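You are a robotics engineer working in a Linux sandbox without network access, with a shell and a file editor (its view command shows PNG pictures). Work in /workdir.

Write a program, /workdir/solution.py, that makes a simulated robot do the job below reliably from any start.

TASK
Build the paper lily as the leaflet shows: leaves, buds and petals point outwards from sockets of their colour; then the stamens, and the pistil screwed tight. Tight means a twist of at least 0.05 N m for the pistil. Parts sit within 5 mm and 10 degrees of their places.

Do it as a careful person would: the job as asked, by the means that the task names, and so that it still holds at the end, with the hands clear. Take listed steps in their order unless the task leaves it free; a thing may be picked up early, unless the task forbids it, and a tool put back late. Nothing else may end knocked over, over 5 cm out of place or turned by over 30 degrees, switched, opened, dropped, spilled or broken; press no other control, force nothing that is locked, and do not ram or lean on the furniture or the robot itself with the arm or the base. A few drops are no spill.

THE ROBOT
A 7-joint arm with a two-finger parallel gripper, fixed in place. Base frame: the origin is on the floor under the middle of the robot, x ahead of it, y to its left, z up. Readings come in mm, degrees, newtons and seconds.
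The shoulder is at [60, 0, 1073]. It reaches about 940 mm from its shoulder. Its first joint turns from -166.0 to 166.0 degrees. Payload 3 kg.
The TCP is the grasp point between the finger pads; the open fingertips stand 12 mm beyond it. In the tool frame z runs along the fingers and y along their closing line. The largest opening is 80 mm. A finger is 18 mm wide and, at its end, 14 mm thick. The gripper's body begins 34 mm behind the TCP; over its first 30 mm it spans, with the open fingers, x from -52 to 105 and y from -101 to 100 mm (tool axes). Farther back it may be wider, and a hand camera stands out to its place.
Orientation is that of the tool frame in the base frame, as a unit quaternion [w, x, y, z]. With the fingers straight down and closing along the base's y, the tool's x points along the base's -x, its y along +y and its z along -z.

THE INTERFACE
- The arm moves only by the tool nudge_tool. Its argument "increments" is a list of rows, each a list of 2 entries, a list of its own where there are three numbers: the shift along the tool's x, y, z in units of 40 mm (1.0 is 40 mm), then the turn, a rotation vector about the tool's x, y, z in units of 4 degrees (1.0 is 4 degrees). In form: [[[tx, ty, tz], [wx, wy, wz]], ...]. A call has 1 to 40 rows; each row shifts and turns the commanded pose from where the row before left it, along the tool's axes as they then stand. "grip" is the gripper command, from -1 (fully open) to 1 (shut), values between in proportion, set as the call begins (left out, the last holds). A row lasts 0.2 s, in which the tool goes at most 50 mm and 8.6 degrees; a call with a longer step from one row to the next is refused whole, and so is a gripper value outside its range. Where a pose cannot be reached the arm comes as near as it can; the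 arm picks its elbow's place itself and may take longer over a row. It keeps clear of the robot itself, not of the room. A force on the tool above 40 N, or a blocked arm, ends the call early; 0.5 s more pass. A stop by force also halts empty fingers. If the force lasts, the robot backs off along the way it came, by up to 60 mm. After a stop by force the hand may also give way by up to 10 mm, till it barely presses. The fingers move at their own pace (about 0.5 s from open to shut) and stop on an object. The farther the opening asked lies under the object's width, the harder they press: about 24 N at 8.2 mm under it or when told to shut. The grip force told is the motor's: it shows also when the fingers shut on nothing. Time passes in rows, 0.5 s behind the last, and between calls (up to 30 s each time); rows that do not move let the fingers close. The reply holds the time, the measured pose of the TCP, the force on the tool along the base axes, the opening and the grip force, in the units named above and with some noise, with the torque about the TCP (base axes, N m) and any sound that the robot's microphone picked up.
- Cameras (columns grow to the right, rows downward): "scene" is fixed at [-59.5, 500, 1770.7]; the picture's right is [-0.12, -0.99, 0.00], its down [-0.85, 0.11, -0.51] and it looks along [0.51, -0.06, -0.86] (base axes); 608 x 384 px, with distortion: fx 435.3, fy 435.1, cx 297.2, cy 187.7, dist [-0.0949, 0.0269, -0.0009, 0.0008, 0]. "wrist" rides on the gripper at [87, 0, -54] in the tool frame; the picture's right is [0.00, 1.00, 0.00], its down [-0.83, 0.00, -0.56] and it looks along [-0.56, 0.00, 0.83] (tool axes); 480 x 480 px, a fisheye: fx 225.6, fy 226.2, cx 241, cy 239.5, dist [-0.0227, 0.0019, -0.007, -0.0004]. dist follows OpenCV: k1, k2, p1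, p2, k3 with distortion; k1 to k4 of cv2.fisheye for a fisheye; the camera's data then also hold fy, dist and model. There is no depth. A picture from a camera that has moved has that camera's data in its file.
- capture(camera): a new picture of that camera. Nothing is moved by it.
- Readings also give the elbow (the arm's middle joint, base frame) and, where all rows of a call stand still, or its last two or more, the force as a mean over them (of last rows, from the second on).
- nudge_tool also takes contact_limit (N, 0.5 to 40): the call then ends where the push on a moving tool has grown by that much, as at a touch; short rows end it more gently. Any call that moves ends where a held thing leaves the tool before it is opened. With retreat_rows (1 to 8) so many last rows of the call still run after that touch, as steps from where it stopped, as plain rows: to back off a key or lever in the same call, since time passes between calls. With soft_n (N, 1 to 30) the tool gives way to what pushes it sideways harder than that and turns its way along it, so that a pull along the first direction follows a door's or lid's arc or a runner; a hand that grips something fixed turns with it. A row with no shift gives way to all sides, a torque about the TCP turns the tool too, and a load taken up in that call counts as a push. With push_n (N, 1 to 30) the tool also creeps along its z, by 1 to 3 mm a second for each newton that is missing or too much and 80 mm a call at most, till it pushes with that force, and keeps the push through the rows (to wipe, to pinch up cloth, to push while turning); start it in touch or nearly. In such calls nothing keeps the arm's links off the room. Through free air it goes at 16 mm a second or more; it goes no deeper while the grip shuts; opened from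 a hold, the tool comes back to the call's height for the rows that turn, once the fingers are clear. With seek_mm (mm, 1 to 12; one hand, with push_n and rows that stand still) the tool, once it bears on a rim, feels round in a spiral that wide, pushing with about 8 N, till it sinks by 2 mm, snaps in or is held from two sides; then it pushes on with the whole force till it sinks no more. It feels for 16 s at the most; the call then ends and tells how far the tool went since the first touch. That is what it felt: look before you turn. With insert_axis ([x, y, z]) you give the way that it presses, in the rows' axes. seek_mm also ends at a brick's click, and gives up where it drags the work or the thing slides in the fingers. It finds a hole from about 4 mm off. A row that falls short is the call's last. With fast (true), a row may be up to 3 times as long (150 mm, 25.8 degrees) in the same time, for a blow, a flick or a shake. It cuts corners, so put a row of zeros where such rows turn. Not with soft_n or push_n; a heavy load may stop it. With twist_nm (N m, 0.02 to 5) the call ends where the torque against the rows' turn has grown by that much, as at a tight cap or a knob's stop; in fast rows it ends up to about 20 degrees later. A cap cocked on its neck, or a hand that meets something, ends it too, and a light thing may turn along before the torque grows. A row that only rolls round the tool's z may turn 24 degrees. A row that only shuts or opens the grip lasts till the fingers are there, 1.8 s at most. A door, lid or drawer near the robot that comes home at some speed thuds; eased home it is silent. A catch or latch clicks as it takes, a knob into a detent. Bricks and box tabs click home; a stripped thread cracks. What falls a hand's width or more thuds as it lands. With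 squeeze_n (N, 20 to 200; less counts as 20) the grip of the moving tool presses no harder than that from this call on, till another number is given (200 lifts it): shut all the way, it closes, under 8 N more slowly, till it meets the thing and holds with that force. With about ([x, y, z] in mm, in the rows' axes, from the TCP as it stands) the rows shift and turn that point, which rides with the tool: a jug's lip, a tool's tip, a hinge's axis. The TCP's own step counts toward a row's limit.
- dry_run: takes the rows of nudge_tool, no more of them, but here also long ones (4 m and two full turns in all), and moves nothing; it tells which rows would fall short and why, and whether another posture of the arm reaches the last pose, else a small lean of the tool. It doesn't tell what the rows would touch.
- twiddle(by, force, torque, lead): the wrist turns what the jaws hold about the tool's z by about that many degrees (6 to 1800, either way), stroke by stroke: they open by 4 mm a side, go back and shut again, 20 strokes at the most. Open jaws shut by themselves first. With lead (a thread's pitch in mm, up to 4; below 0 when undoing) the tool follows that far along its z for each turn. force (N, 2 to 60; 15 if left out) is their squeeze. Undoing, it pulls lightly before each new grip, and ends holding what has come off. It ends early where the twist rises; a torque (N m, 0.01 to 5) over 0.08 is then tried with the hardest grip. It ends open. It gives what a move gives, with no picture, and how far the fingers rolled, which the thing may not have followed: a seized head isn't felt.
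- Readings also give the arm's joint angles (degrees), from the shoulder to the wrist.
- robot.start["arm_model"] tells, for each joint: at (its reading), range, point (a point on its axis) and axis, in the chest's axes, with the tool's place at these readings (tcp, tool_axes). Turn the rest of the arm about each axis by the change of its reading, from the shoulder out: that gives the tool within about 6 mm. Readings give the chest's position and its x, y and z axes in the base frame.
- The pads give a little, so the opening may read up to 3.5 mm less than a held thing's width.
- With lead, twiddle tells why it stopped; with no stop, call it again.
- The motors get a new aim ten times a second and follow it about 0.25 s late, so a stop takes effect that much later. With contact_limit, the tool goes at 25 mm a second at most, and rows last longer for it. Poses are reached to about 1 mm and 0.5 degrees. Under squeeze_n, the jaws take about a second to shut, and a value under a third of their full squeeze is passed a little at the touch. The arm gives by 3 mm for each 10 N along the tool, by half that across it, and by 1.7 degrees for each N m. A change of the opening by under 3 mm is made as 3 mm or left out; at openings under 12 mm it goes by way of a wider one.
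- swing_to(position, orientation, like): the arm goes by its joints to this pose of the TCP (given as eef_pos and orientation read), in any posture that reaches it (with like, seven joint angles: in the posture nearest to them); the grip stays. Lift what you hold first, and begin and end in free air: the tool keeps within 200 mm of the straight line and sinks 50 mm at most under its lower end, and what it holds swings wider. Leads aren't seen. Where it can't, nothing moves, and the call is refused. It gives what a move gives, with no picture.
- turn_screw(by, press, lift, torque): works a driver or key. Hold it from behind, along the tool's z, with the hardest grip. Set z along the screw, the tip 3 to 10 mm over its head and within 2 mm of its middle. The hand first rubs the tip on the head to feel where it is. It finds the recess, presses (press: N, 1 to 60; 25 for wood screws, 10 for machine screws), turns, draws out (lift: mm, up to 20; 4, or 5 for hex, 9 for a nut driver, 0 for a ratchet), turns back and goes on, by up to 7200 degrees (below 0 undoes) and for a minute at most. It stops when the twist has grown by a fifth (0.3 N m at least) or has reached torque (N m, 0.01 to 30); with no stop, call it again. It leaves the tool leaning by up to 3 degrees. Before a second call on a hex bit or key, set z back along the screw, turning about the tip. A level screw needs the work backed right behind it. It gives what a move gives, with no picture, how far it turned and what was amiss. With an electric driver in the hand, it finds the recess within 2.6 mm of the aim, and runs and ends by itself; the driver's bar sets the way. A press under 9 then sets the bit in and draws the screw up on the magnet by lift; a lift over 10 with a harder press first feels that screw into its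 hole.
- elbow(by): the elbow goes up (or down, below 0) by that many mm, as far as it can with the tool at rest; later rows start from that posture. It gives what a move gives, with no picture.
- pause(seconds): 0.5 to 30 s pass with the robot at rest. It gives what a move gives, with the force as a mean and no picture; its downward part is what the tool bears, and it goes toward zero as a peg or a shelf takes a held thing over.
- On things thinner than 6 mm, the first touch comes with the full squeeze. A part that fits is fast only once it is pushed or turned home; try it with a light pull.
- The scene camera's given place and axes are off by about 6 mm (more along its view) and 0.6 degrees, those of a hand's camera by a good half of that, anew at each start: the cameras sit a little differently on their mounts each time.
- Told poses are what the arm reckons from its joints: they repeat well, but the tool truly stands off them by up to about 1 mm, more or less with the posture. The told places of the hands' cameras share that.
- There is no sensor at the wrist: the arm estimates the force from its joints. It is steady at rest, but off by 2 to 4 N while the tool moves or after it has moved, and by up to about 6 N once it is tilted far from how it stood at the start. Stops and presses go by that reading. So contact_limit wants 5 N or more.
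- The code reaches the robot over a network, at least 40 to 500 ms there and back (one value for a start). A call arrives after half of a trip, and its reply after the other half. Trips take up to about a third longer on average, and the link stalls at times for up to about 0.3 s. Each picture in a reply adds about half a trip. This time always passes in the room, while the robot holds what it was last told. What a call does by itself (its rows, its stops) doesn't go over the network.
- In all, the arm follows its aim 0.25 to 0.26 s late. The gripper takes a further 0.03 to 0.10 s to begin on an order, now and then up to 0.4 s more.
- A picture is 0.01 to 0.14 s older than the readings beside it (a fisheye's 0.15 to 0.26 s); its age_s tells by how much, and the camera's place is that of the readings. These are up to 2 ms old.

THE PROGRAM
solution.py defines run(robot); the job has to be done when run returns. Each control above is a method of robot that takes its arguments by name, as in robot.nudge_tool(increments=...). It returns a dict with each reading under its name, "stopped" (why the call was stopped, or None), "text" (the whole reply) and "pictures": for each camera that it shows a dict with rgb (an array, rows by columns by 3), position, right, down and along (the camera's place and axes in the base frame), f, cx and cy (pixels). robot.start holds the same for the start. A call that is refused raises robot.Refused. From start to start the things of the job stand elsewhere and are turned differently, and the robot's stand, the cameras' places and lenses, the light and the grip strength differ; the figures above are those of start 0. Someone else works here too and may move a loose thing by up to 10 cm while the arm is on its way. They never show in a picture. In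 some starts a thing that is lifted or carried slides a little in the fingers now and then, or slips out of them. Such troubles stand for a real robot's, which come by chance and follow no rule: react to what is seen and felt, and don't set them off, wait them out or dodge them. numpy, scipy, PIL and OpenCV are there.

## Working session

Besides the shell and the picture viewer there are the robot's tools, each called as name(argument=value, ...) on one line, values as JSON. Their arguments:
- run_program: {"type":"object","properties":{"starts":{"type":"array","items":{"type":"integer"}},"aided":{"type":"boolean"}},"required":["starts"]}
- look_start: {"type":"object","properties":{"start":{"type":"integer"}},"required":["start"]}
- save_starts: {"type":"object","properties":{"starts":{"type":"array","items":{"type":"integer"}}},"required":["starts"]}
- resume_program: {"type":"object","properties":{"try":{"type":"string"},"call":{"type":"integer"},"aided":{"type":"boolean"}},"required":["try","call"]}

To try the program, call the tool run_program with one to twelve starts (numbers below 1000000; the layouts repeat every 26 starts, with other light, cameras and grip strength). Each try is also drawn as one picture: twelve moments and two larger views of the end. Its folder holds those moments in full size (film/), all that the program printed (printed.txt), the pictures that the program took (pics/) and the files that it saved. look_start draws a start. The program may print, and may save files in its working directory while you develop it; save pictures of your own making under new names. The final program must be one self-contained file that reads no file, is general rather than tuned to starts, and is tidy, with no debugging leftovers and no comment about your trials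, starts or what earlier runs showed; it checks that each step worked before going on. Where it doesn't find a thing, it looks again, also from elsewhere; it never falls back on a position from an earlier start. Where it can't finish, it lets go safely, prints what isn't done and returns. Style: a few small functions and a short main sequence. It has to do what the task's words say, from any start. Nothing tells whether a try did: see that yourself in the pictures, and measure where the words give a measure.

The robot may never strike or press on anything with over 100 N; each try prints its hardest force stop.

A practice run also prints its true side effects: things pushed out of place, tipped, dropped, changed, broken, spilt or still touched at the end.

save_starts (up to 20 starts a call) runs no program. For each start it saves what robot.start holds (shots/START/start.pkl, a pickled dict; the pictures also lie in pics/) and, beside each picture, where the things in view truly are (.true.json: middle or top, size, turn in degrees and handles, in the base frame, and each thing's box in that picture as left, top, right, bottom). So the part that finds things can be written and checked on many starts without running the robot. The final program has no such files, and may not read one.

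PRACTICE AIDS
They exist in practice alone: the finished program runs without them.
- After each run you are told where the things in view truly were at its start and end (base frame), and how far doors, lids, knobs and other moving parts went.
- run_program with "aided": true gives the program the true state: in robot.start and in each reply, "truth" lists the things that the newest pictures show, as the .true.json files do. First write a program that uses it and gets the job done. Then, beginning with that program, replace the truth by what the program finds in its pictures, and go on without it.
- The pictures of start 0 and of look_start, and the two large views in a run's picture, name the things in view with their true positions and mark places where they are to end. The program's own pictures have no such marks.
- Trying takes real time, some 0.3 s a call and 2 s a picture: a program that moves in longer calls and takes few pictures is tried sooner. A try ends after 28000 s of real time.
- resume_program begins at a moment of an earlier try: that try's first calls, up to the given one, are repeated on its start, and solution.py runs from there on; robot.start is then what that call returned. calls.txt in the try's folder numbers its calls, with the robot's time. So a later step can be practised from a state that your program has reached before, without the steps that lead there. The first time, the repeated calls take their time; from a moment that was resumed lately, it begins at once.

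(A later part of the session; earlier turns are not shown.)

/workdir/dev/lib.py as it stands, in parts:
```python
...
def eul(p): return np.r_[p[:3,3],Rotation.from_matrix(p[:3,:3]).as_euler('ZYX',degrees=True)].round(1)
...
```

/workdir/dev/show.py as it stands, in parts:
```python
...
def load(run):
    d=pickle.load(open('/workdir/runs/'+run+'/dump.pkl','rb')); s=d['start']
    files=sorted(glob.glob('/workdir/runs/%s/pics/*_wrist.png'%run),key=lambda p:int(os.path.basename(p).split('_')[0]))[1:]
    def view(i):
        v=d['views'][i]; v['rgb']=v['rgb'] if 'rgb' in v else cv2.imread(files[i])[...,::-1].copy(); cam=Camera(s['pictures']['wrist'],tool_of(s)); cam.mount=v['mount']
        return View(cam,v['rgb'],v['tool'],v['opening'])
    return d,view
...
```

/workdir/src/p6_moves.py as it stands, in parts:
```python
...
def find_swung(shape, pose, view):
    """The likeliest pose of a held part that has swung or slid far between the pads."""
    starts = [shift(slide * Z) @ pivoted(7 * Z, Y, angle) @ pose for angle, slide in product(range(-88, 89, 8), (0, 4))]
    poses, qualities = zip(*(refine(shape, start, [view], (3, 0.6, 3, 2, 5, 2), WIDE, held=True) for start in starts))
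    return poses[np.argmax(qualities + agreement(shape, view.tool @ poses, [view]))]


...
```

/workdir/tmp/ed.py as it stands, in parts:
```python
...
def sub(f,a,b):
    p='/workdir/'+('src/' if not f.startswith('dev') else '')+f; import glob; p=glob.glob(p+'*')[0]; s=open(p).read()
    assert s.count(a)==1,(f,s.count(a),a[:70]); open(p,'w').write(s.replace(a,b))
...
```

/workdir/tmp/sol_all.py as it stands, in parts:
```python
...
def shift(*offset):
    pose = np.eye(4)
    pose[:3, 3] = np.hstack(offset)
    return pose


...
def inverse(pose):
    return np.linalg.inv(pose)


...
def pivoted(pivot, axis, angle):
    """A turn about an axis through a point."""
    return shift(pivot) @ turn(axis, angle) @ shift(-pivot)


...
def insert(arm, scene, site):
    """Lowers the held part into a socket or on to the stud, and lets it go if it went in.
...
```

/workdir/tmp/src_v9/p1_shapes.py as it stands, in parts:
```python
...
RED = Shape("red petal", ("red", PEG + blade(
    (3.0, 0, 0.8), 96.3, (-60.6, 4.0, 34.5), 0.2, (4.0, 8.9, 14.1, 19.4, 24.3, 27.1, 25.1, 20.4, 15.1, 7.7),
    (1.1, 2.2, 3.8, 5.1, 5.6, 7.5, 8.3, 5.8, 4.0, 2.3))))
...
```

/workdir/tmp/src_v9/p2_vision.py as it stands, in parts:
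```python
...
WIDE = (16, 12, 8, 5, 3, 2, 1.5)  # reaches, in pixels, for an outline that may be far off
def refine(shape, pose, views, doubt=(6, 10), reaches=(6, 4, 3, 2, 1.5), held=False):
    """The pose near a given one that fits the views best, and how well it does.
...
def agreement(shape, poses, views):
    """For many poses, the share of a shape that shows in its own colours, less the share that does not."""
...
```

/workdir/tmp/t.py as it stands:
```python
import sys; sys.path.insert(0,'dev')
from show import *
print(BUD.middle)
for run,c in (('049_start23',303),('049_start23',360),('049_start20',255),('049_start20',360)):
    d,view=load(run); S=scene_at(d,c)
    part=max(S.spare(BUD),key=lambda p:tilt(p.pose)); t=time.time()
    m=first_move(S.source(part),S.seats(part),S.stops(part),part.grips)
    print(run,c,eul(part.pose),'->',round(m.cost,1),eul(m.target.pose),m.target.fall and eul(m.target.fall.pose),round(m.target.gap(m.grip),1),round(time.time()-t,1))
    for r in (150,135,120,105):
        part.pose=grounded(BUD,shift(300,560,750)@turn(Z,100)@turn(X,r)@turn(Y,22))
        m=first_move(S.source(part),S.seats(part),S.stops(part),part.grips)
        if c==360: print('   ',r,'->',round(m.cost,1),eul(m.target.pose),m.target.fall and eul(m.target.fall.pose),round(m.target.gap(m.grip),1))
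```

```bash
cd /workdir && sed -i 's/shift(300,560,750)/shift(430,620,750)/' tmp/t.py && ./py tmp/t.py; W=130 ./lg 049_start20 0 256 "SOUND|stopped|inspect|follow flower|find_again|swing" | tail -22
```

```text
[38.92  0.17 17.05]
049_start23 303 [ 842.5  124.   753.4   -4.2  -19.5 -170. ] -> 66.2 [  72.4  709.   746.4  -73.4  -22.4 -139.3] [ 73.8 710.1 745.3 -81.8   0.  -80. ] 12.3 2.2
049_start23 360 [ 408.   615.6  747.5   97.8  -26.7 -170.2] -> 58.4 [ 393.1  616.4  746.4   63.1  -22.4 -139.3] [391.3 616.5 745.3  54.8  -0.  -80. ] 8.3 2.7
    150 -> 54.2 [ 441.3  666.5  746.4 -151.5  -22.6  139.2] [ 441.3  667.6  745.3 -143.6    0.    80. ] 0.5
    135 -> 51.4 [ 439.6  672.5  746.2 -138.4  -15.6  117.2] [ 439.7  672.8  745.3 -136.2    0.    80. ] 1.4
    120 -> 48.0 [384.9 618.6 746.2  90.4 -15.6 117.2] [385.  618.4 745.3  92.6   0.   80. ] 0
    105 -> 20.5 [555.8 439.2 849.2  71.7  -0.    0. ] None 1.1
049_start20 255 [ 617.6  225.7  749.9  -43.5  -20.8 -151.4] -> 58.4 [ 208.9  477.3  746.4   57.3  -22.4 -139.3] [207.1 477.6 745.3  49.    0.  -80. ] 4.6 2.6
049_start20 360 [ 257.6  540.1  746.7 -144.3  -24.5  170.3] -> 59.6 [179.2 528.4 746.4   2.6 -22.6 139.2] [178.7 527.4 745.3  10.5   0.   80. ] 6.4 2.2
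c64 inspect -> pink petal 547.5 204.3 754.1 119.9 20.3 0.5 r525 low 0.0
c70 f16 find_again leaf v 19 20 q 0.97 (0.97 0.96) d -0.4 -1.8 0.5 0.2 -0.9 0.1
c70 inspect -> leaf 346.5 338.1 754.2 -20.1 16.4 0.0 r461 low 0.0
c113 cl6 op 8.3 g20 F -0.7 -2.3 2.8 stopped in row 3
c122 f28 follow flower v 29 30 q 0.64 (0.64 0.64) d 0.1 -0.1 0.0 0.0 -0.0 -0.0
c122 f30 find_again leaf v 29 30 q 0.84 (0.84 0.89) d 0.4 0.4 0.3 -2.2 0.8 0.1
c122 inspect -> leaf 623.5 407.5 776.3 84.3 2.2 0.5 r727 low 22.3
c130 f32 find_again leaf v 31 32 q 0.93 (0.93 0.93) d 0.4 -1.5 1.8 0.0 0.2 0.0
c130 inspect -> leaf 307.0 516.0 754.2 37.0 12.1 -0.3 r615 low 0.0
c181 f44 follow flower v 41 42 q 0.67 (0.67 0.67) d -0.6 0.4 0.0 0.0 -0.0 -0.1
c181 f45 find_again leaf v 41 42 q 0.93 (0.93 0.93) d -0.0 0.5 0.2 2.0 2.1 0.0
c181 inspect -> leaf 657.3 331.4 776.4 -35.7 2.8 0.4 r704 low 22.4
c188 f47 find_again leaf v 43 44 q 0.94 (0.94 0.94) d 0.2 -2.0 1.7 -0.4 -0.4 -0.3
c188 inspect -> leaf 271.4 605.8 754.2 -124.9 17.2 0.1 r595 low -1.3
c190 swing_over 
c192 swing_to {} op 21.2 g0 F 2.6 -2.0 -1.4 
c242 f59 follow flower v 53 54 q 0.66 (0.66 0.66) d 0.5 0.6 0.0 -0.0 -0.0 0.1
c242 f61 find_again leaf v 53 54 q 0.90 (0.90 0.91) d 0.2 0.1 0.2 0.4 -2.9 0.2
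c242 inspect -> leaf 574.2 339.6 776.5 -155.6 2.9 0.8 r569 low 22.4
c249 f63 find_again bud v 55 56 q 0.57 (0.02 0.57) d 11.2 49.4 0.6 -0.2 0.9 -52.0
c255 f66 find_again bud v 55 56 57 58 q 0.59 (0.03 0.59) d 10.9 48.4 -2.3 -28.9 4.9 -53.7
c255 inspect -> bud 617.6 225.7 749.9 -43.5 -20.8 -151.4 r627 low 0.6Traceback (most recent call last):
  File "/workdir/tmp/t.py", line 12, in <module>
    if c==360: print('   ',r,'->',round(m.cost,1),eul(m.target.pose),m.target.fall and eul(m.target.fall.pose),round(m.target.gap(m.grip),1))
                                                      ^^^^^^^^^^^^^
AttributeError: 'NoneType' object has no attribute 'pose'
```

```bash
cd /workdir && S=330 C=4 ./py dev/show.py 049_start20 v30 v37 v41 v47 v53 v54 v55 v56; W=130 ./lg 049_start20 130 242 "insert|fit_held|let_go" | head -20
```

```text
c146 f35 fit_held leaf v 34 q 0.97 (0.97 0.96) d -0.4 0.0 -0.4 0.0 -1.5 -0.1
c146 insert stand(657.4 331.2 775.9 -35.8 -0.0 0.0) gap 1.8
c150 f36 fit_held leaf v 35 q 0.96 (0.96 0.98) d -0.2 0.0 0.1 0.1 -0.2 -0.1
c159 f39 fit_held leaf v 37 q 0.00 d 0.0 0.0 0.0 0.0 0.0 0.0
c164 f40 fit_held leaf v 38 q 0.95 (0.95 0.97) d -0.2 0.0 0.1 0.0 0.1 -0.1
c172 f43 fit_held leaf v 40 q 0.00 d 0.0 0.0 0.0 0.0 0.0 0.0
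c173 let_go off 0.7 0.4 3.3 -0.1 -0.2 -0.0
c205 f50 fit_held leaf v 46 q 0.98 (0.98 0.99) d -0.1 -0.1 0.0 0.0 -1.0 0.1
c205 insert stand(573.9 339.6 775.9 -155.8 0.0 0.0) gap 2.1
c209 f51 fit_held leaf v 47 q 0.96 (0.96 0.98) d -0.0 -0.0 0.2 0.0 -0.8 0.1
c219 f54 fit_held leaf v 49 q 0.00 d 0.0 0.0 0.0 0.0 0.0 0.0
c224 f55 fit_held leaf v 50 q 0.98 (0.98 0.99) d -0.1 -0.0 0.2 -0.0 -0.8 0.1
c233 f58 fit_held leaf v 52 q 0.00 d 0.0 0.0 0.0 0.0 0.0 0.0
c234 let_go off 0.4 0.2 2.5 0.2 0.4 0.2
```

View /workdir/tmp/a.png

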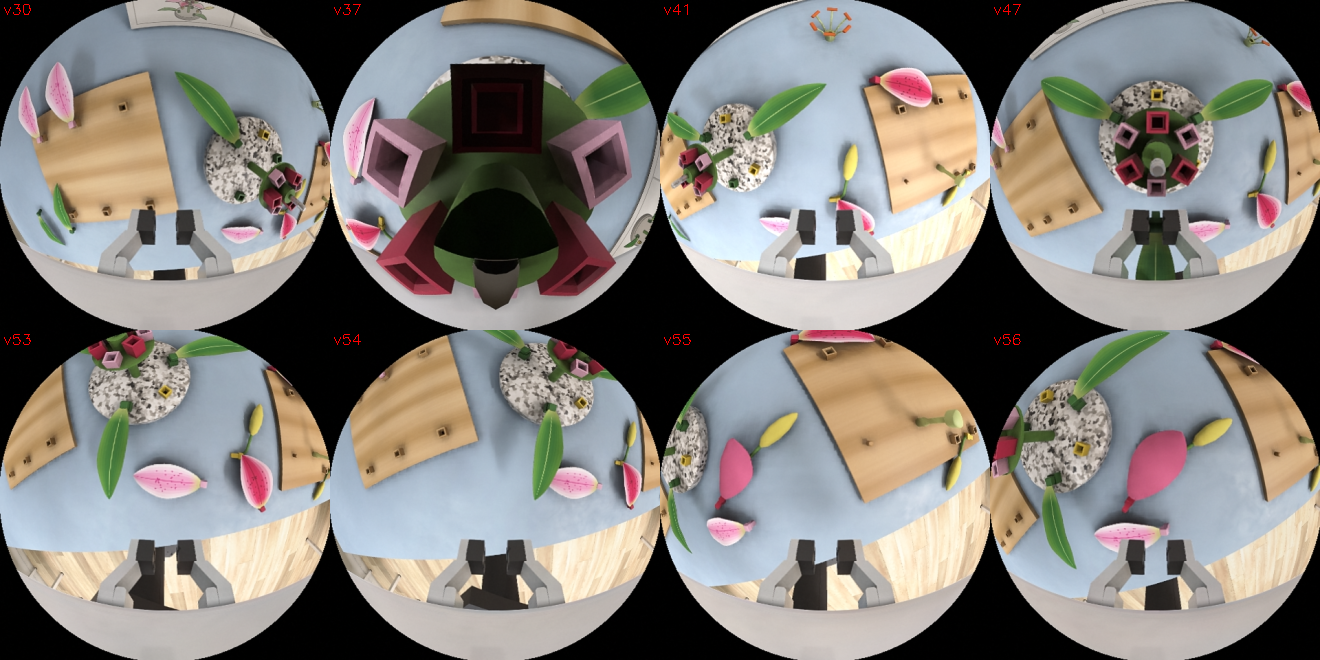

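```bash
cd /workdir && W=130 ./lg 049_start25 660 690 | grep -v "^c[0-9]* f.*follow" | tail -12; echo; W=130 ./lg 049_start25 1060 1086| tail -12; echo; W=130 ./lg 049_start25 1195 1240 | grep -v follow| head -16; echo;  W=130 ./lg 049_start22 700 724 | tail -10
```

```text
c670 f171 check_holder holder v 145 q 0.39 d -2.2 -1.2 -0.0 -0.0 0.0 -0.0
c675 f172 pick red petal v 146 q 0.69 d 0.5 0.5 -1.3 -1.5 0.4 0.5
c675 f173 pick red petal v 143 144 146 q 0.75 d 0.2 0.3 -0.6 -0.8 0.4 0.3
c679 sq25 op 9.9 g22 F 0.6 1.0 -0.9 
c683 f174 fit_held red petal v 147 q 0.06 (0.06 0.16) d 0.5 0.1 -0.0 -0.0 0.3 0.3
c683 f175 find_swung red petal v 147 q 0.00 d -8.3 -0.1 7.5 0.3 -79.7 -0.5
c683 TROUBLE the red petal sits badly in the fingers
c683 free_hand 
c684 lay table4(413.8 387.0 821.1 142.8 74.0 -24.2)
c688 f176 fit_held red petal v 148 q 0.01 (0.01 0.03) d -0.1 0.0 -0.1 -0.0 -0.1 -0.0
c688 f177 find_swung red petal v 148 q 0.00 d -0.5 0.0 3.1 0.1 0.4 -0.4
c690 let_go off 0.6 0.5 0.1 -0.2 -0.2 0.1

c1067 carry 0.8 r-0l0o stand(624.5 367.7 855.7 -125.5 -0.1 0.1) gap 0.9
c1072 f263 pick red petal v 226 q 0.68 d -0.4 -0.2 -0.2 -1.0 -0.1 0.2
c1072 f264 pick red petal v 224 225 226 q 0.75 d -0.2 -0.1 -0.3 -0.6 0.2 0.0
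c1076 sq25 op 8.3 g22 F 0.3 -0.9 0.8 
c1080 f265 fit_held red petal v 227 q 0.42 (0.42 0.44) d -0.1 0.0 -1.1 0.0 -0.7 0.0
c1080 take_hold -> held-plan -0.3 0.0 -1.4 0.0 -0.8 0.0
c1080 insert stand(624.5 367.7 855.7 -125.5 -0.1 0.1) gap 2.3
c1083 f266 fit_held red petal v 228 q 0.07 (0.07 0.17) d -0.5 0.0 0.4 0.1 0.3 0.1
c1083 f267 find_swung red petal v 228 q 0.00 d -5.1 0.0 5.8 -0.0 -71.5 -0.1
c1083 TROUBLE the red petal sits badly in the fingers
c1083 free_hand 
c1084 lay table1(407.0 441.8 753.9 -120.3 24.0 0.0)

c1195 f297 find_again red petal v 252 253 q 0.76 (0.76 0.76) d -0.3 -0.2 0.2 -2.4 -1.6 -0.4
c1195 inspect -> red petal 627.2 399.2 855.7 114.0 3.0 -0.5 r702 low 101.6
c1195 advance === red petal m10 cpu244 314MB
c1202 f299 find_again red petal v 254 255 q 0.87 (0.87 0.86) d -0.8 -0.7 0.2 -0.8 0.7 0.4
c1202 inspect -> red petal 891.8 -53.5 754.1 154.6 19.5 0.4 r791 low 0.0
c1202 carry 1.2 r-0l6o stand(624.6 368.0 855.7 -125.6 -0.0 0.1) gap 0.4
c1204 swing_over 
c1206 swing_to {} op 21.4 g0 F 0.0 0.1 -2.1 
c1210 f300 pick red petal v 256 q 0.64 d -0.0 -0.4 0.0 0.7 0.4 0.1
c1210 f301 pick red petal v 254 255 256 q 0.69 d 0.2 0.0 0.0 0.0 0.4 0.4
c1215 sq25 op 8.3 g22 F 0.2 -0.2 -1.4 
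c1219 f302 fit_held red petal v 257 q 0.47 (0.34 0.47) d -0.4 0.2 -2.3 1.8 -1.9 0.7
c1219 take_hold -> held-plan 0.3 0.2 -2.5 1.8 -1.7 0.7
c1219 insert stand(624.6 368.0 855.7 -125.6 -0.0 0.1) gap 3.5
c1222 f303 fit_held red petal v 258 q 0.47 (0.28 0.47) d 1.1 0.0 2.8 1.9 3.1 0.7
c1222 f304 locate_seat flower v 258 q 0.08 (0.08 0.09) d 0.0 0.4 -0.0 -0.0 0.0 -0.2

c711 f186 pick pink petal v 150 q 0.82 d 0.5 -0.0 0.3 0.6 0.6 -0.1
c711 f187 pick pink petal v 148 149 150 q 0.82 d 0.1 0.2 0.3 0.0 0.2 0.2
c715 sq25 op 8.2 g23 F -0.9 -0.7 -0.3 
c720 f188 fit_held pink petal v 151 q 0.70 (0.70 0.71) d -0.2 0.1 -0.5 0.3 0.5 0.8
c720 f189 board_stayed board v 150 q 0.73 d -1.4 -0.5 -0.0 -0.0 0.0 0.0
c720 f190 board_stayed board v 151 q 0.56 d -1.1 -0.4 -0.0 -0.0 0.0 0.2
c720 board_stayed -> False [0.73 0.56]
c721 let_go off -1.1 -0.3 0.3 -0.1 -4.7 -0.7
c723 TROUBLE the pink petal sticks in its holder
c723 free_hand 
```

```bash
cd /workdir && S=330 P=4 C=4 ./py dev/show.py 049_start25 v146 v147 f174 v148 f265 v228 f302 f303
```

```text
(no output)
```

View /workdir/tmp/a.png

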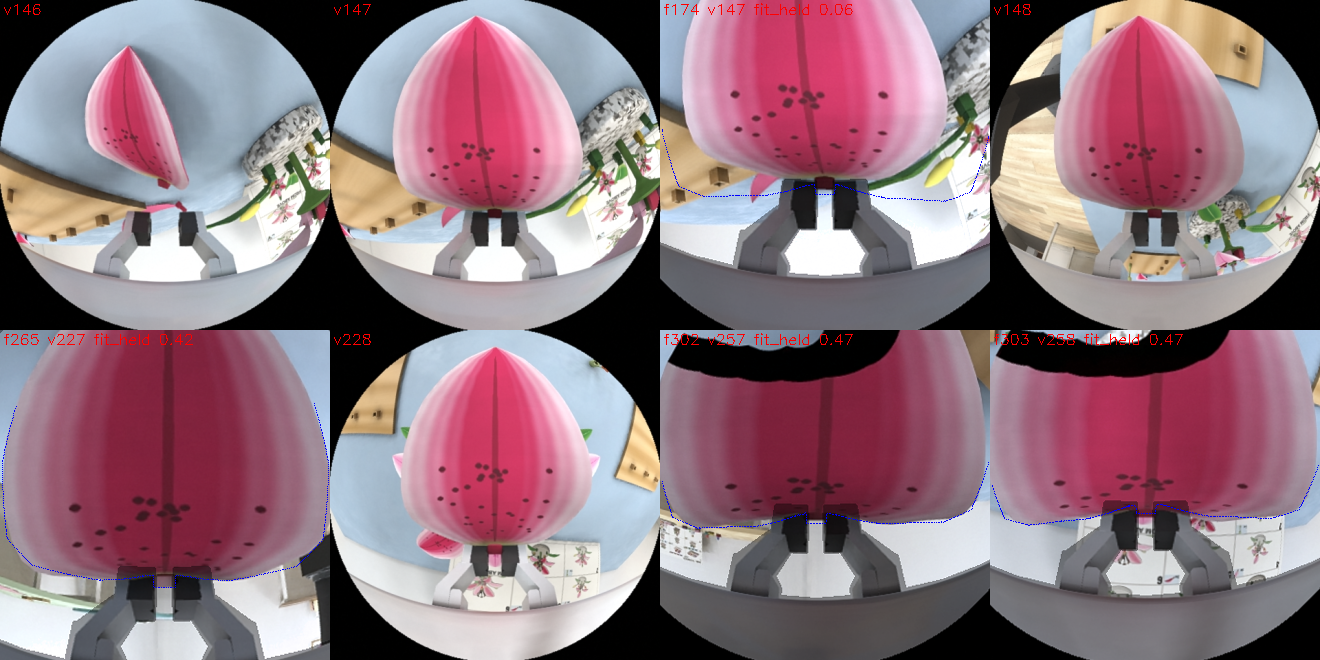

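```bash
cd /workdir && cat > tmp/t.py <<'EOF'
import sys; sys.path.insert(0,'dev')
from show import *
d,view=load('049_start25')
for f in (174,266):
    name,p0,p,vs,q,who=d['fits'][f]; V=view(vs[0]); pose=inverse(V.tool)@p0; shape=RED
    starts = [(angle,slide,shift(slide * Z) @ pivoted(7 * Z, Y, angle) @ pose) for angle, slide in product(range(-88, 89, 8), (0, 4))]
    R=[(a,s,*refine(shape, st, [V], (3, 0.6, 3, 2, 5, 2), WIDE, held=True)) for a,s,st in starts]
    A=agreement(shape,V.tool@np.array([r[2] for r in R]),[V])
    for r,a in sorted(zip(R,A),key=lambda x:-x[0][3]-x[1])[:7]: print(f,r[0],r[1],round(r[3],2),round(a,2),eul(r[2]@inverse(pose)))
    print('best q', [(r[0],round(r[3],2),round(a,2)) for r,a in sorted(zip(R,A),key=lambda x:-x[0][3])[:3]])
EOF
./py tmp/t.py; sed -n '/def probes/,/^$/p' src/p1_shapes.py; sed -n '/def outline/,/^$/p' src/p2_vision.py
```

```text
174 -72 4 0.09 1.03 [  7.4   0.3   6.6   4.4 -66.7  -3.4]
174 -72 0 0.09 1.03 [  8.8   0.1   5.5   3.2 -66.6  -2.4]
174 -64 4 0.07 1.01 [  6.1   0.1   6.3   1.7 -62.1  -1.4]
174 -80 4 0.04 1.05 [  8.4   0.   11.3   0.2 -77.4  -0.2]
174 -64 0 0.07 1.0 [  6.4   0.    3.1   0.2 -61.8  -0.4]
174 -56 4 0.07 0.99 [  4.3  -0.1   6.3  -0.5 -56.5   0.1]
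174 -80 0 0.03 1.02 [  6.8   0.    5.7   0.6 -79.8  -0.6]
best q [(-16, np.float64(0.51), np.float64(0.36)), (-8, np.float64(0.49), np.float64(0.39)), (-8, np.float64(0.47), np.float64(0.38))]
266 -64 0 0.05 1.04 [  5.1   0.    2.1  -0.  -63.    0.1]
266 -72 0 0.03 1.06 [  6.8  -0.    4.9   0.  -71.4   0. ]
266 -72 4 0.02 1.06 [  5.3   0.    7.1  -0.  -73.9  -0. ]
266 -80 0 0.03 1.05 [  7.7  -0.1   7.3  -0.3 -78.9   0.6]
266 -80 4 0.03 1.04 [  6.5  -0.    9.3  -0.2 -80.5   0.2]
266 -56 4 0.03 1.04 [  7.3  -0.    9.   -0.3 -55.2   0.2]
266 -64 4 0.0 1.06 [  6.2   0.    7.8   0.1 -64.   -0. ]
best q [(-16, np.float64(0.5), np.float64(0.42)), (-8, np.float64(0.5), np.float64(0.4)), (-8, np.float64(0.49), np.float64(0.41))]
    def probes(self):
        """A few points spread evenly over the surface, their normals (scaled to a total of 1) and their colours."""
        triangles, normals, colours = self.facets
        areas = np.linalg.norm(normals, axis=1)
        picks = np.searchsorted(np.cumsum(areas), np.linspace(0.002, 0.998, 200) * areas.sum())
        points = np.einsum("nk,nkd->nd", np.random.default_rng(0).dirichlet([1, 1, 1], 200), triangles[picks])
        return points, normals[picks] / areas[picks, None] / 200, colours[picks]

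    def outline(self, shape, pose):
        """Points on the borders between a shape's colours: their places on it, normals and colours."""
        pixels = self.pixels(apply(pose, shape.corners))
        fine = (pixels - pixels.min(0) + 4) * 3
        drawing = np.zeros(np.int32(fine.max(0)[::-1] + 13), np.uint8)
        sides, first = [], 0
        for index, piece in enumerate(shape.pieces):
            hull = first + cv2.convexHull(np.float32(fine[first:first + len(piece)]), returnPoints=False)[:, 0]
            cv2.fillConvexPoly(drawing, np.int32(fine[hull] * 16), int(shape.groups[index]), 8, 4)
            sides.append(np.c_[hull, np.roll(hull, -1), np.full(len(hull), index)])
            first += len(piece)
        starts, ends, owners = np.vstack(sides).T
        runs = fine[ends] - fine[starts]
        lengths = np.linalg.norm(runs, axis=1) + 1e-9
        marks = np.arange(1, lengths.sum(), 5)
        side = np.searchsorted(np.cumsum(lengths), marks)
        share = (1 - (np.cumsum(lengths)[side] - marks) / lengths[side])[:, None]
        normals = runs[side, ::-1] * (1, -1) / lengths[side, None]
        probes = np.int32(fine[starts[side]] + runs[side] * share + np.multiply.outer([-3, -1, 2, 6], normals) + 0.5)
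        inside = drawing[probes[..., 1], probes[..., 0]] == shape.groups[owners[side]]
        points = shape.corners[starts[side]] * (1 - share) + shape.corners[ends[side]] * share
        keep = inside[0] & inside[1] & ~inside[2] & ~inside[3] & (apply(pose, points)[:, 2] > self.NEAREST)
        return points[keep], normals[keep], shape.colours[owners[side]][keep]
```

```bash
cd /workdir && cat > tmp/e.py <<'EOF'
from ed import *
sub('p6_moves.py','''    return poses[np.argmax(qualities + agreement(shape, view.tool @ poses, [view]))]''','''    return poses[np.argmax(qualities + agreement(shape, view.tool @ poses, [view]).clip(max=0.3))]''')
EOF
(cd tmp && python3 e.py); ./mk && awk 'length>120{print FILENAME": "FNR}' src/*.py
```

```text
2095 solution.py
```

run_program(starts=[23,41,46,49,50,51])

```text
start 23: the program ran to its end; ended at 1987 s after 1202 calls; force stops 0; side effects: none; picture: runs/050_start23/film.png
truly, at the start (base frame, mm): flower stand middle [549.0, 419.0, 809.0], turned 102.0 degrees; paper leaf middle [413.0, 598.0, 745.0], turned 158.0 degrees; paper leaf middle [209.0, 487.0, 752.0], turned 43.0 degrees; paper leaf middle [378.0, 352.0, 745.0], turned -46.0 degrees; paper bud middle [822.0, 173.0, 750.0], turned -3.0 degrees; paper bud middle [832.0, -34.0, 747.0], turned 68.0 degrees; pink petal middle [273.0, 662.0, 767.0], turned 45.0 degrees; pink petal middle [211.0, 752.0, 745.0], turned 84.0 degrees; pink petal middle [305.0, 294.0, 745.0], turned 113.0 degrees; red petal middle [751.0, 269.0, 751.0], turned -112.0 degrees; red petal middle [470.0, 203.0, 746.0], turned -87.0 degrees; red petal middle [797.0, 109.0, 750.0], turned 126.0 degrees; stamen ring middle [607.0, 78.0, 775.0], turned 158.0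 degrees; pistil middle [643.0, 118.0, 783.0], turned -136.0 degrees; peg board middle [247.0, 530.0, 750.0], turned -45.0 degrees
truly, at the end (base frame, mm): flower stand middle [550.0, 419.0, 809.0], turned 101.0 degrees; paper leaf middle [616.0, 344.0, 780.0], turned -49.0 degrees; paper leaf middle [451.0, 400.0, 780.0], turned -169.0 degrees; paper leaf middle [582.0, 515.0, 780.0], turned 71.0 degrees; paper bud middle [521.0, 335.0, 786.0], turned -109.0 degrees; pink petal middle [484.0, 406.0, 852.0], turned -169.0 degrees; pink petal middle [571.0, 483.0, 852.0], turned 71.0 degrees; pink petal middle [594.0, 369.0, 852.0], turned -49.0 degrees; red petal middle [529.0, 360.0, 865.0], turned -109.0 degrees; red petal middle [508.0, 466.0, 865.0], turned 131.0 degrees; red petal middle [611.0, 432.0, 865.0], turned 11.0 degrees; stamen ring middle [549.0, 419.0, 879.0], turned 100.0 degrees; pistil middle [550.0, 419.0, 902.0], turned 30.0 degrees; leaflet middle [782.0, 540.0, 873.0], turned -39.0 degrees; peg board middle [248.0, 531.0, 750.0], turned -45.0 degrees
mounted 13 calls 1202 cpu 124 MB 314 troubles 4

start 41: the program ran to its end; ended at 2364 s after 1262 calls; force stops 0; side effects: none; picture: runs/050_start41/film.png
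truly, at the start (base frame, mm): flower stand middle [404.0, -493.0, 809.0], turned 171.0 degrees; paper leaf middle [524.0, -93.0, 745.0], turned 19.0 degrees; paper leaf middle [488.0, -335.0, 749.0], turned -11.0 degrees; paper leaf middle [702.0, -113.0, 745.0], turned 77.0 degrees; paper bud middle [44.0, -837.0, 751.0], turned -62.0 degrees; paper bud middle [129.0, -475.0, 747.0], turned -24.0 degrees; pink petal middle [683.0, -272.0, 749.0], turned 149.0 degrees; pink petal middle [628.0, -360.0, 745.0], turned 40.0 degrees; pink petal middle [308.0, -310.0, 745.0], turned 31.0 degrees; red petal middle [234.0, -402.0, 746.0], turned -101.0 degrees; red petal middle [251.0, -558.0, 746.0], turned -97.0 degrees; red petal middle [-99.0, -724.0, 746.0], turned 117.0 degrees; stamen ring middle [332.0, -633.0, 766.0], turned 83.0 degrees; pistil middle [35.0, -639.0, 783.0], turned 144.0 degrees; peg board middle [530.0, -247.0, 750.0], turned -135.0 degrees
truly, at the end (base frame, mm): flower stand middle [338.0, -461.0, 809.0], turned 172.0 degrees; paper leaf middle [324.0, -561.0, 780.0], turned -98.0 degrees; paper leaf middle [432.0, -424.0, 780.0], turned 22.0 degrees; paper leaf middle [260.0, -399.0, 780.0], turned 142.0 degrees; paper bud middle [256.0, -494.0, 786.0], turned -158.0 degrees; paper bud middle [408.0, -516.0, 786.0], turned -38.0 degrees; pink petal middle [286.0, -419.0, 852.0], turned 142.0 degrees; pink petal middle [401.0, -437.0, 852.0], turned 22.0 degrees; pink petal middle [329.0, -528.0, 852.0], turned -98.0 degrees; red petal middle [348.0, -399.0, 865.0], turned 82.0 degrees; red petal middle [388.0, -500.0, 865.0], turned -38.0 degrees; red petal middle [280.0, -484.0, 865.0], turned -158.0 degrees; stamen ring middle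 [338.0, -461.0, 879.0], turned -33.0 degrees; pistil middle [338.0, -461.0, 902.0], turned -44.0 degrees; leaflet middle [519.0, -721.0, 873.0], turned -142.0 degrees; peg board middle [530.0, -247.0, 750.0], turned -135.0 degrees
mounted 13 calls 1262 cpu 104 MB 315 troubles 3

start 46: the program ran to its end; ended at 3771 s after 2299 calls; force stops 0; side effects: none; picture: runs/050_start46/film.png
truly, at the start (base frame, mm): flower stand middle [618.0, 360.0, 809.0], turned -126.0 degrees; paper leaf middle [242.0, 564.0, 745.0], turned -125.0 degrees; paper leaf middle [348.0, 548.0, 749.0], turned 37.0 degrees; paper leaf middle [395.0, 321.0, 745.0], turned -20.0 degrees; paper bud middle [726.0, -42.0, 751.0], turned -158.0 degrees; paper bud middle [649.0, 196.0, 747.0], turned 36.0 degrees; pink petal middle [481.0, 675.0, 767.0], turned 50.0 degrees; pink petal middle [539.0, 627.0, 767.0], turned 50.0 degrees; pink petal middle [525.0, 243.0, 745.0], turned 120.0 degrees; red petal middle [805.0, 176.0, 751.0], turned -68.0 degrees; red petal middle [593.0, 137.0, 751.0], turned 66.0 degrees; red petal middle [921.0, -107.0, 746.0], turned -161.0 degrees; stamen ring middle [822.0, 299.0, 766.0], turned 21.0 degrees; pistil middle [735.0, 49.0, 783.0], turned -135.0 degrees
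truly, at the end (base frame, mm): flower stand middle [618.0, 360.0, 809.0], turned -126.0 degrees; paper leaf middle [526.0, 319.0, 780.0], turned -156.0 degrees; paper leaf middle [699.0, 301.0, 780.0], turned -36.0 degrees; paper leaf middle [628.0, 460.0, 780.0], turned 84.0 degrees; paper bud middle [698.0, 396.0, 786.0], turned 24.0 degrees; paper bud middle [608.0, 272.0, 786.0], turned -96.0 degrees; pink petal middle [556.0, 333.0, 852.0], turned -156.0 degrees; pink petal middle [672.0, 321.0, 852.0], turned -36.0 degrees; red petal middle [1012.0, 119.0, 759.0], turned 112.0 degrees; red petal middle [567.0, 397.0, 865.0], turned 144.0 degrees; stamen ring middle [822.0, 299.0, 766.0], turned 21.0 degrees; pistil middle [220.0, 514.0, 774.0], turned -64.0 degrees; peg board middle [779.0, 71.0, 750.0], turned -45.0 degrees; leaflet middle [878.0, 523.0, 873.0], turned -48.0 degrees
Stopped: the red petal lies where the hand cannot get at it. Not done: 1 x red petal, 1 x stamen ring, 1 x pistil.
mounted 10 calls 2299 cpu 464 MB 309 troubles 17

start 49: the program ran to its end; ended at 2083 s after 1185 calls; force stops 0; side effects: none; picture: runs/050_start49/film.png
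truly, at the start (base frame, mm): flower stand middle [549.0, 419.0, 809.0], turned 102.0 degrees; paper leaf middle [413.0, 598.0, 745.0], turned 158.0 degrees; paper leaf middle [209.0, 487.0, 752.0], turned 43.0 degrees; paper leaf middle [378.0, 352.0, 745.0], turned -46.0 degrees; paper bud middle [822.0, 173.0, 750.0], turned -3.0 degrees; paper bud middle [832.0, -34.0, 747.0], turned 68.0 degrees; pink petal middle [273.0, 662.0, 767.0], turned 45.0 degrees; pink petal middle [211.0, 752.0, 745.0], turned 84.0 degrees; pink petal middle [305.0, 294.0, 745.0], turned 113.0 degrees; red petal middle [751.0, 269.0, 751.0], turned -112.0 degrees; red petal middle [470.0, 203.0, 746.0], turned -87.0 degrees; red petal middle [797.0, 109.0, 750.0], turned 126.0 degrees; stamen ring middle [607.0, 78.0, 775.0], turned 158.0 degrees; pistil middle [643.0, 118.0, 783.0], turned -136.0 degrees
truly, at the end (base frame, mm): flower stand middle [549.0, 419.0, 809.0], turned 102.0 degrees; paper leaf middle [616.0, 344.0, 780.0], turned -48.0 degrees; paper leaf middle [451.0, 399.0, 780.0], turned -168.0 degrees; paper leaf middle [581.0, 515.0, 780.0], turned 72.0 degrees; paper bud middle [490.0, 485.0, 786.0], turned 132.0 degrees; paper bud middle [522.0, 335.0, 786.0], turned -108.0 degrees; pink petal middle [483.0, 405.0, 852.0], turned -168.0 degrees; pink petal middle [570.0, 483.0, 852.0], turned 72.0 degrees; pink petal middle [594.0, 369.0, 852.0], turned -48.0 degrees; red petal middle [508.0, 466.0, 865.0], turned 132.0 degrees; red petal middle [611.0, 432.0, 865.0], turned 12.0 degrees; red petal middle [530.0, 359.0, 865.0], turned -108.0 degrees; stamen ring middle [549.0, 419.0, 879.0], turned 67.0 degrees; pistil middle [549.0, 419.0, 902.0], turned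 -162.0 degrees; leaflet middle [781.0, 541.0, 873.0], turned -39.0 degrees; peg board middle [248.0, 531.0, 750.0], turned -45.0 degrees
mounted 13 calls 1185 cpu 114 MB 314 troubles 3

start 50: the program ran to its end; ended at 2733 s after 1416 calls; force stops 0; side effects: none; picture: runs/050_start50/film.png
truly, at the start (base frame, mm): flower stand middle [486.0, 434.0, 809.0], turned 92.0 degrees; paper leaf middle [226.0, 429.0, 751.0], turned 114.0 degrees; paper leaf middle [403.0, 305.0, 745.0], turned -28.0 degrees; paper leaf middle [216.0, 669.0, 754.0], turned -130.0 degrees; paper bud middle [715.0, -36.0, 747.0], turned 69.0 degrees; paper bud middle [845.0, 39.0, 747.0], turned 131.0 degrees; pink petal middle [420.0, 602.0, 745.0], turned 40.0 degrees; pink petal middle [280.0, 614.0, 749.0], turned -148.0 degrees; pink petal middle [121.0, 782.0, 745.0], turned -126.0 degrees; red petal middle [662.0, 367.0, 746.0], turned 86.0 degrees; red petal middle [577.0, 7.0, 746.0], turned -90.0 degrees; red petal middle [869.0, 188.0, 746.0], turned -102.0 degrees; stamen ring middle [501.0, 234.0, 766.0], turned 33.0 degrees; pistil middle [594.0, 120.0, 783.0], turned -135.0 degrees; peg board middle [213.0, 537.0, 750.0], turned -36.0 degrees; peg board middle [636.0, 141.0, 750.0], turned -45.0 degrees
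truly, at the end (base frame, mm): flower stand middle [486.0, 431.0, 809.0], turned 93.0 degrees; paper leaf middle [540.0, 347.0, 780.0], turned -57.0 degrees; paper leaf middle [532.0, 521.0, 780.0], turned 63.0 degrees; paper leaf middle [385.0, 426.0, 780.0], turned -177.0 degrees; paper bud middle [438.0, 506.0, 786.0], turned 123.0 degrees; paper bud middle [446.0, 353.0, 786.0], turned -117.0 degrees; pink petal middle [419.0, 428.0, 852.0], turned -177.0 degrees; pink petal middle [522.0, 375.0, 852.0], turned -57.0 degrees; pink petal middle [517.0, 491.0, 852.0], turned 63.0 degrees; red petal middle [457.0, 376.0, 865.0], turned -117.0 degrees; red petal middle [452.0, 484.0, 865.0], turned 123.0 degrees; red petal middle [548.0, 435.0, 865.0], turned 3.0 degrees; stamen ring middle [486.0, 431.0, 879.0], turned -28.0 degrees; pistil middle [486.0, 431.0, 902.0], turned 169.0 degrees; leaflet middle [746.0, 568.0, 873.0], turned -54.0 degrees; peg board middle [212.0, 536.0, 750.0], turned -36.0 degrees
mounted 13 calls 1416 cpu 124 MB 315 troubles 1

start 51: the program ran to its end; ended at 2009 s after 1346 calls; force stops 0; side effects: none; picture: runs/050_start51/film.png
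truly, at the start (base frame, mm): flower stand middle [670.0, 405.0, 809.0], turned -36.0 degrees; paper leaf middle [476.0, 435.0, 745.0], turned 7.0 degrees; paper leaf middle [501.0, 574.0, 745.0], turned -46.0 degrees; paper leaf middle [495.0, 253.0, 745.0], turned -51.0 degrees; paper bud middle [765.0, 310.0, 747.0], turned 69.0 degrees; paper bud middle [813.0, 266.0, 747.0], turned -11.0 degrees; pink petal middle [398.0, 777.0, 745.0], turned 67.0 degrees; pink petal middle [352.0, 627.0, 767.0], turned 47.0 degrees; pink petal middle [328.0, 428.0, 749.0], turned 153.0 degrees; red petal middle [771.0, 160.0, 751.0], turned -97.0 degrees; red petal middle [623.0, 207.0, 746.0], turned -171.0 degrees; red petal middle [851.0, -34.0, 751.0], turned 154.0 degrees; stamen ring middle [384.0, 312.0, 766.0], turned 32.0 degrees; pistil middle [700.0, 47.0, 783.0], turned -139.0 degrees; peg board middle [276.0, 546.0, 750.0], turned -43.0 degrees
truly, at the end (base frame, mm): flower stand middle [636.0, 381.0, 809.0], turned -36.0 degrees; paper leaf middle [676.0, 289.0, 780.0], turned -66.0 degrees; paper leaf middle [695.0, 462.0, 780.0], turned 54.0 degrees; paper leaf middle [536.0, 392.0, 780.0], turned 174.0 degrees; paper bud middle [600.0, 462.0, 786.0], turned 114.0 degrees; paper bud middle [724.0, 372.0, 786.0], turned -6.0 degrees; pink petal middle [663.0, 319.0, 852.0], turned -66.0 degrees; pink petal middle [569.0, 388.0, 852.0], turned 174.0 degrees; pink petal middle [675.0, 435.0, 852.0], turned 54.0 degrees; red petal middle [599.0, 331.0, 865.0], turned -126.0 degrees; red petal middle [698.0, 374.0, 865.0], turned -6.0 degrees; red petal middle [610.0, 438.0, 865.0], turned 114.0 degrees; stamen ring middle [636.0, 381.0, 879.0], turned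 -38.0 degrees; pistil middle [636.0, 381.0, 902.0], turned -174.0 degrees; leaflet middle [723.0, 672.0, 873.0], turned -47.0 degrees; peg board middle [276.0, 547.0, 750.0], turned -43.0 degrees
mounted 13 calls 1346 cpu 181 MB 316 troubles 3
```

```bash
cd /workdir; ./tr 050 | cut -c1-420; W=110 ./sm 050_start23 0 3000 | grep -E "@bud|carry.*table"; echo;  W=130 ./sm 050_start46 0 2300 | grep -E "carry|@|TROUBLE|stroke|SOUND" | awk '/@red|@pistil|stroke|TROUBLE|SOUND|none/{print; p=1; next} p&&/carry/{print} {p=0}' | head -70
```

```text
050_start23 moves 26: c414 bud gone;c622 pink slipped;c748 place is out of reach;c774 place is out of reach;
050_start41 moves 25: c1050 red gone;
050_start46 moves 52: c83 red gone;c1023 fingers missed red;c1120 red slipped;c1162 red gone;c1196 fingers missed red;c1271 red slipped;c1309 red slipped;c2108 red lies where hand cannot get at it;c2128 red lies where hand cannot get at it;c2148 red lies where hand cannot get at it;c2168 red lies where hand cannot get at it;c2188 red lies where hand cannot get at it;c2208 red lies where hand cannot get at it;c2228 re
050_start49 moves 23: c677 place is out of reach;c701 place is out of reach;c823 red sits badly in fingers;
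050_start50 moves 25: c227 leaf slipped;
050_start51 moves 24: c327 leaf slipped;c366 leaf slipped;c398 leaf slipped;
c245 @bud 783 184 755 -2.9 11 77 r779 low 1.1
c262 @bud 789 191 751 -14 9.8 69 r781 low 1.7
c284 @bud 808 230 746 -55 -19 -131 r808 low -0.1
c311 @bud 807 -65 745 67 0.5 77 r778 low -0.3
c347 @bud 556 439 849 71 3.6 -0.4 r697 low 95
c388 @bud 517 456 776 130 2.9 0.5 r650 low 22
c436 @bud 834 255 744 -23 -1.1 79 r834 low -0.8
c436 carry 47 r-80l-30o table2(750 -40 745 -59 0 80) gap 0
c464 @bud 750 -39 745 -59 0.1 78 r701 low -0.2
c502 @bud 537 433 855 131 2.9 -1.1 r645 low 101
c556 @bud 534 373 776 -108 2.4 1.1 r570 low 22

c83 TROUBLE the red is not where it was
c303 carry none
c309 @red 574 96 754 66 19 -0.6 r550 low 0
c309 carry 2.1 r0l0i table1(186 536 753 125 24 0) gap 0
c521 carry none
c521 stroke -> op0 x0 about x62 35 none
c521 stroke -> op16 x0 about x62 35 none
c521 stroke -> op0 x0 about x62 20 r-0l0o at 20 0.8 -19 st621 exp 762 -13 753 -138 5.6 88
c832 @red 186 536 753 124 24 -0.2 r582 low -0.2
c832 carry 0.9 r0l0i stand(602 370 855 144 0 0) gap 0.9
c909 @red 602 371 855 144 2.8 0 r643 low 101
c916 @red 929 198 747 160 -28 178 r853 low -1.3
c916 carry none
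c916 stroke -> op0 x0 about x40 -60 none
c916 stroke -> op16 x0 about x40 -60 r19l-30o at 54 -8.9 -23 st689 exp 907 144 747 100 -28 178
c922 @pistil 734 50 747 101 -0.7 0 r676 low 7.4
c935 stroke -> op14 x0 about x40 -60 r19l-30o at 55 -9.1 -24 st688 exp 907 144 747 100 -28 178
c960 @red 932 190 749 153 -27 178 r857 low -1.1
c960 carry none
c960 stroke -> op0 x0 about x40 -90 none
c960 stroke -> op16 x0 about x40 -90 r-0l-35o at 52 -13 -30 st673 exp 875 132 749 63 -27 178
c967 @pistil 220 513 739 9.1 -0.2 0.2 r537 low -0.2
c979 stroke -> op14 x0 about x40 -90 r-0l-35o at 52 -12 -29 st674 exp 875 132 749 63 -27 178
c1012 @red 844 233 763 -27 -9.7 -177 r851 low -4.7
c1012 carry 27 r-180l0i table8(114 637 829 14 86 0) gap 0
c1023 TROUBLE the fingers missed the red
c1044 @red 958 -84 752 -160 19 -43 r870 low 0
c1044 carry none
c1044 stroke -> op0 x0 about x82 120 none
c1044 stroke -> op16 x0 about x82 120 r1l-35o at 16 -19 44 st699 exp 806 -108 752 -40 19 -43
c1051 @pistil 219 514 739 137 -0.2 -0.2 r538 low -0.9
c1065 stroke -> op14 x0 about x82 120 r1l-35o at 16 -19 44 st700 exp 806 -108 752 -40 19 -43
c1095 @red 812 -100 752 -44 19 -43 r803 low 0
c1095 carry 18 r26l-18o holde(785 -48 761 -134 0 0) gap 5.6
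c1120 TROUBLE the red slipped out of the fingers
c1162 TROUBLE the red is not where it was
c1184 @red 706 221 751 -92 8.7 52 r653 low 0
c1184 carry 24 r-60l-6i table7(105 619 810 109 64 0) gap 0
c1196 TROUBLE the fingers missed the red
c1217 @red 707 224 750 -81 4.8 56 r661 low 0
c1217 carry 24 r-40l12o holde(746 -10 762 135 0 0) gap 6.8
c1257 @red 745 -9.9 764 136 2.1 0.2 r655 low 10
c1257 carry 0.7 r-0l0o stand(633 367 855 24 0 0) gap 1.1
c1271 TROUBLE the red slipped out of the fingers
c1292 @red 729 133 762 -148 20 -44 r648 low 9.1
c1292 carry 13 r26l0o holde(745 -10 762 -44 0 0) gap 0.4
c1309 TROUBLE the red slipped out of the fingers
c1329 @red 735 118 762 -143 18 -44 r654 low 10
c1329 carry 14 r26l-6o holde(745 -10 762 -134 0 0) gap 4.0
c1368 @red 745 -10 764 -135 2.5 0.7 r657 low 10
c1368 carry 0.7 r-0l0o stand(633 367 855 24 0 0) gap 1.1
c1435 @red 634 367 854 24 2.6 0.2 r722 low 100
c1442 @red 932 190 748 154 -26 178 r857 low -1.8
c1442 carry none
c1442 stroke -> op0 x0 about x40 -35 none
c1442 stroke -> op16 x0 about x40 -35 r-0l-35o at 53 -12 -30 st674 exp 922 157 748 119 -26 178
c1449 @pistil 220 513 738 -68 0 0 r538 low -1.1
c1462 stroke -> op14 x0 about x40 -35 r-0l-35o at 53 -12 -30 st674 exp 922 157 748 119 -26 178
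c1487 @red 932 190 747 153 -28 178 r857 low -1.7
c1487 carry none
c1487 stroke -> op0 x91 about x40 -60 none
c1487 stroke -> op16 x91 about x40 -60 r0l-20o at 117 -21 8.4 st694 exp 904 140 747 93 -28 178
c1494 @pistil 218 514 738 -67 -0.2 0.3 r538 low -1.1
c1507 stroke -> op15 x91 about x40 -60 r0l-20o at 116 -21 7.9 st694 exp 904 140 747 93 -28 178
c1532 @red 954 157 747 130 -27 178 r885 low -2.1
c1532 carry none
c1532 stroke -> op0 x0 about x40 -35 none
c1532 stroke -> op16 x0 about x40 -35 r-1l-35o at 55 -7.7 -23 st697 exp 932 130 747 95 -27 178
c1539 @pistil 220 514 739 30 0.2 0.2 r539 low -1.0
c1553 stroke -> op14 x0 about x40 -35 r-1l-35o at 56 -7.2 -24 st697 exp 932 130 747 95 -27 178
```

```bash
cd /workdir && W=130 ./sm 050_start46 1553 2110 | grep -E "@red|stroke -> op1[45]|TROUBLE|SOUND" | head -40; W=130 ./lg 050_start46 60 100 | head -14; W=130 ./lg 050_start46 935 962 | head; W=130 ./lg 050_start46 1462 1490 | head -14
```

```text
c1553 stroke -> op14 x0 about x40 -35 r-1l-35o at 56 -7.2 -24 st697 exp 932 130 747 95 -27 178
c1584 @red 953 153 747 127 -27 177 r887 low -2.5
c1605 stroke -> op14 x90 about x40 -60 r-0l-35o at 112 -39 10 st686 exp 905 121 747 67 -27 177
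c1630 @red 953 119 747 96 -28 177 r904 low -2.1
c1650 stroke -> op14 x0 about x41 -60 r-1l-35o at 41 -10 -32 st705 exp 895 116 747 36 -28 177
c1683 @red 946 211 765 -90 -7.4 -174 r904 low -6.7
c1704 stroke -> op14 x0 about x55 60 r2l-46o at 42 6.6 -23 st699 exp 884 199 765 -30 -7.4 -174
c1730 @red 973 142 747 140 -28 177 r894 low -2.5
c1751 stroke -> op14 x90 about x40 -35 r0l-35o at 116 -30 12 st678 exp 955 112 747 105 -28 177
c1781 @red 953 107 747 96 -28 177 r902 low -2.3
c1802 stroke -> op14 x90 about x41 -35 r-0l-35o at 100 -42 3.7 st701 exp 919 98 747 61 -28 177
c1829 @red 948 90 747 81 -28 177 r907 low -2.4
c1850 stroke -> op15 x0 about x40 20 r0l-35o at 12 -43 -43 st687 exp 966 99 747 101 -28 177
c1879 @red 965 92 747 95 -28 176 r913 low -2.6
c1898 stroke -> op14 x89 about x40 20 r2l-46o at 73 -21 -13 st695 exp 980 106 747 115 -28 176
c1925 @red 972 98 746 104 -28 177 r913 low -2.8
c1944 stroke -> op14 x91 about x40 60 r3l-46o at 65 -18 -13 st699 exp 991 153 746 164 -28 177
c1968 @red 989 140 747 149 -28 179 r905 low -1.5
c1987 stroke -> op14 x90 about x40 -60 r0l-35o at 120 -27 16 st699 exp 958 92 747 89 -28 179
c2012 @red 1016 110 748 136 -27 178 r934 low -1.7
c2032 stroke -> op14 x89 about x42 -60 r0l-46o at 124 -45 13 st704 exp 972 71 748 76 -27 178
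c2056 @red 1026 82 747 115 -28 176 r956 low -2.8
c2077 stroke -> op15 x90 about x42 -20 r-0l-46o at 106 -58 6.3 st705 exp 1010 69 747 95 -28 176
c2108 @red 1028 79 747 112 -28 176 r959 low -2.3
c2108 TROUBLE the red lies where the hand cannot get at it
c64 f24 follow board v 17 18 q 0.95 (0.62 0.95) d 0.5 -0.5 -1.9 -0.0 0.0 0.3
c64 f25 find_again red petal v 17 18 q 0.02 (0.02 0.08) d -1.9 -0.8 0.2 0.0 -1.1 1.0
c64 f26 search red petal v 17 18 q -0.19 d 65.4 45.5 6.6 57.7 -101.0 -84.1
c70 f27 follow board v 19 20 q 0.96 (0.96 0.97) d 0.2 -0.1 -0.0 -0.0 -0.0 -0.0
c70 f28 find_again red petal v 17 18 19 20 q 0.03 (0.03 0.07) d -0.2 0.1 0.1 1.8 -3.1 0.6
c70 f29 search red petal v 17 18 19 20 q 0.03 d 51.6 60.1 -0.6 -38.0 114.3 -124.9
c70 seek 
c83 gather 
c83 f30 search red petal v 21 24 22 23 q 0.92 d 53.2 -15.6 -5.4 -26.7 -150.5 -9.0
c83 TROUBLE the red petal is not where it was
c83 free_hand 
c98 f31 locate_stand flower v 25 26 27 28 q 0.67 (0.67 0.67) d -0.1 -0.2 -0.0 -0.0 -0.0 0.0
c98 locate_stand -> 617.2 359.7 738.9 -125.7 0.0 -0.0
c98 clear 
c935 f256 fit_held pistil v 202 q 0.70 (0.70 0.73) d -0.8 -0.1 0.1 0.3 -0.4 -0.0
c935 take_hold -> held-plan -0.3 -0.1 0.7 0.1 -0.2 0.3
c935 stroke -> op14 x0 about x40 -60 r19l-30o at 55.0 -9.1 -24.5 st688 exp 907.3 144.8 747.9 100.4 -28.2 178.6
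c943 lay table2(220.1 513.9 740.0 8.9 0.0 0.0)
c948 f257 fit_held pistil v 203 q 0.90 (0.90 0.96) d -0.1 -0.2 0.6 0.1 -0.0 0.2
c951 let_go off -0.1 0.0 -0.3 0.2 -0.2 -0.1
c953 advance === red petal m9 cpu85 309MB
c960 f258 follow board v 204 205 q 0.96 (0.96 0.96) d 0.1 -0.7 0.0 0.0 -0.0 -0.0
c960 f259 find_again red petal v 204 205 q 0.15 (0.15 0.24) d 1.4 1.1 1.2 -7.8 -16.7 1.6
c960 f260 search red petal v 204 205 q 0.84 d 34.0 -8.9 5.9 -35.4 -149.4 -10.1
c1462 f368 fit_held pistil v 309 q 0.92 (0.92 0.95) d -0.2 0.0 0.2 -0.1 -0.1 -0.1
c1462 take_hold -> held-plan -0.3 0.4 -0.1 -0.5 -0.2 -0.3
c1462 stroke -> op14 x0 about x40 -35 r-0l-35o at 53.0 -12.3 -30.6 st674 exp 922.8 157.4 748.6 119.1 -26.9 178.6
c1470 lay table2(220.0 513.9 740.0 -64.5 0.0 0.0)
c1474 f369 fit_held pistil v 310 q 0.76 (0.76 0.93) d 0.6 -0.2 1.7 0.2 -0.3 -0.1
c1478 let_go off -0.4 -0.6 0.4 -0.1 0.2 -0.2
c1480 advance === red petal m10 cpu128 309MB
c1487 f370 follow board v 311 312 q 0.97 (0.97 0.97) d -0.4 0.4 0.1 -0.0 0.0 -0.1
c1487 f371 find_again red petal v 311 312 q 0.87 (0.18 0.87) d 9.3 33.3 -1.2 0.9 1.0 34.7
c1487 inspect -> red petal 932.1 190.6 747.5 153.9 -28.2 178.6 r857 low -1.7
c1487 carry none
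c1487 coax 
c1487 stroke -> op0 x91 about x40 -60 none
c1487 stroke -> op16 x91 about x40 -60 r0l-20o at 117.1 -21.6 8.4 st694 exp 904.0 140.4 747.5 93.9 -28.2 178.6
```

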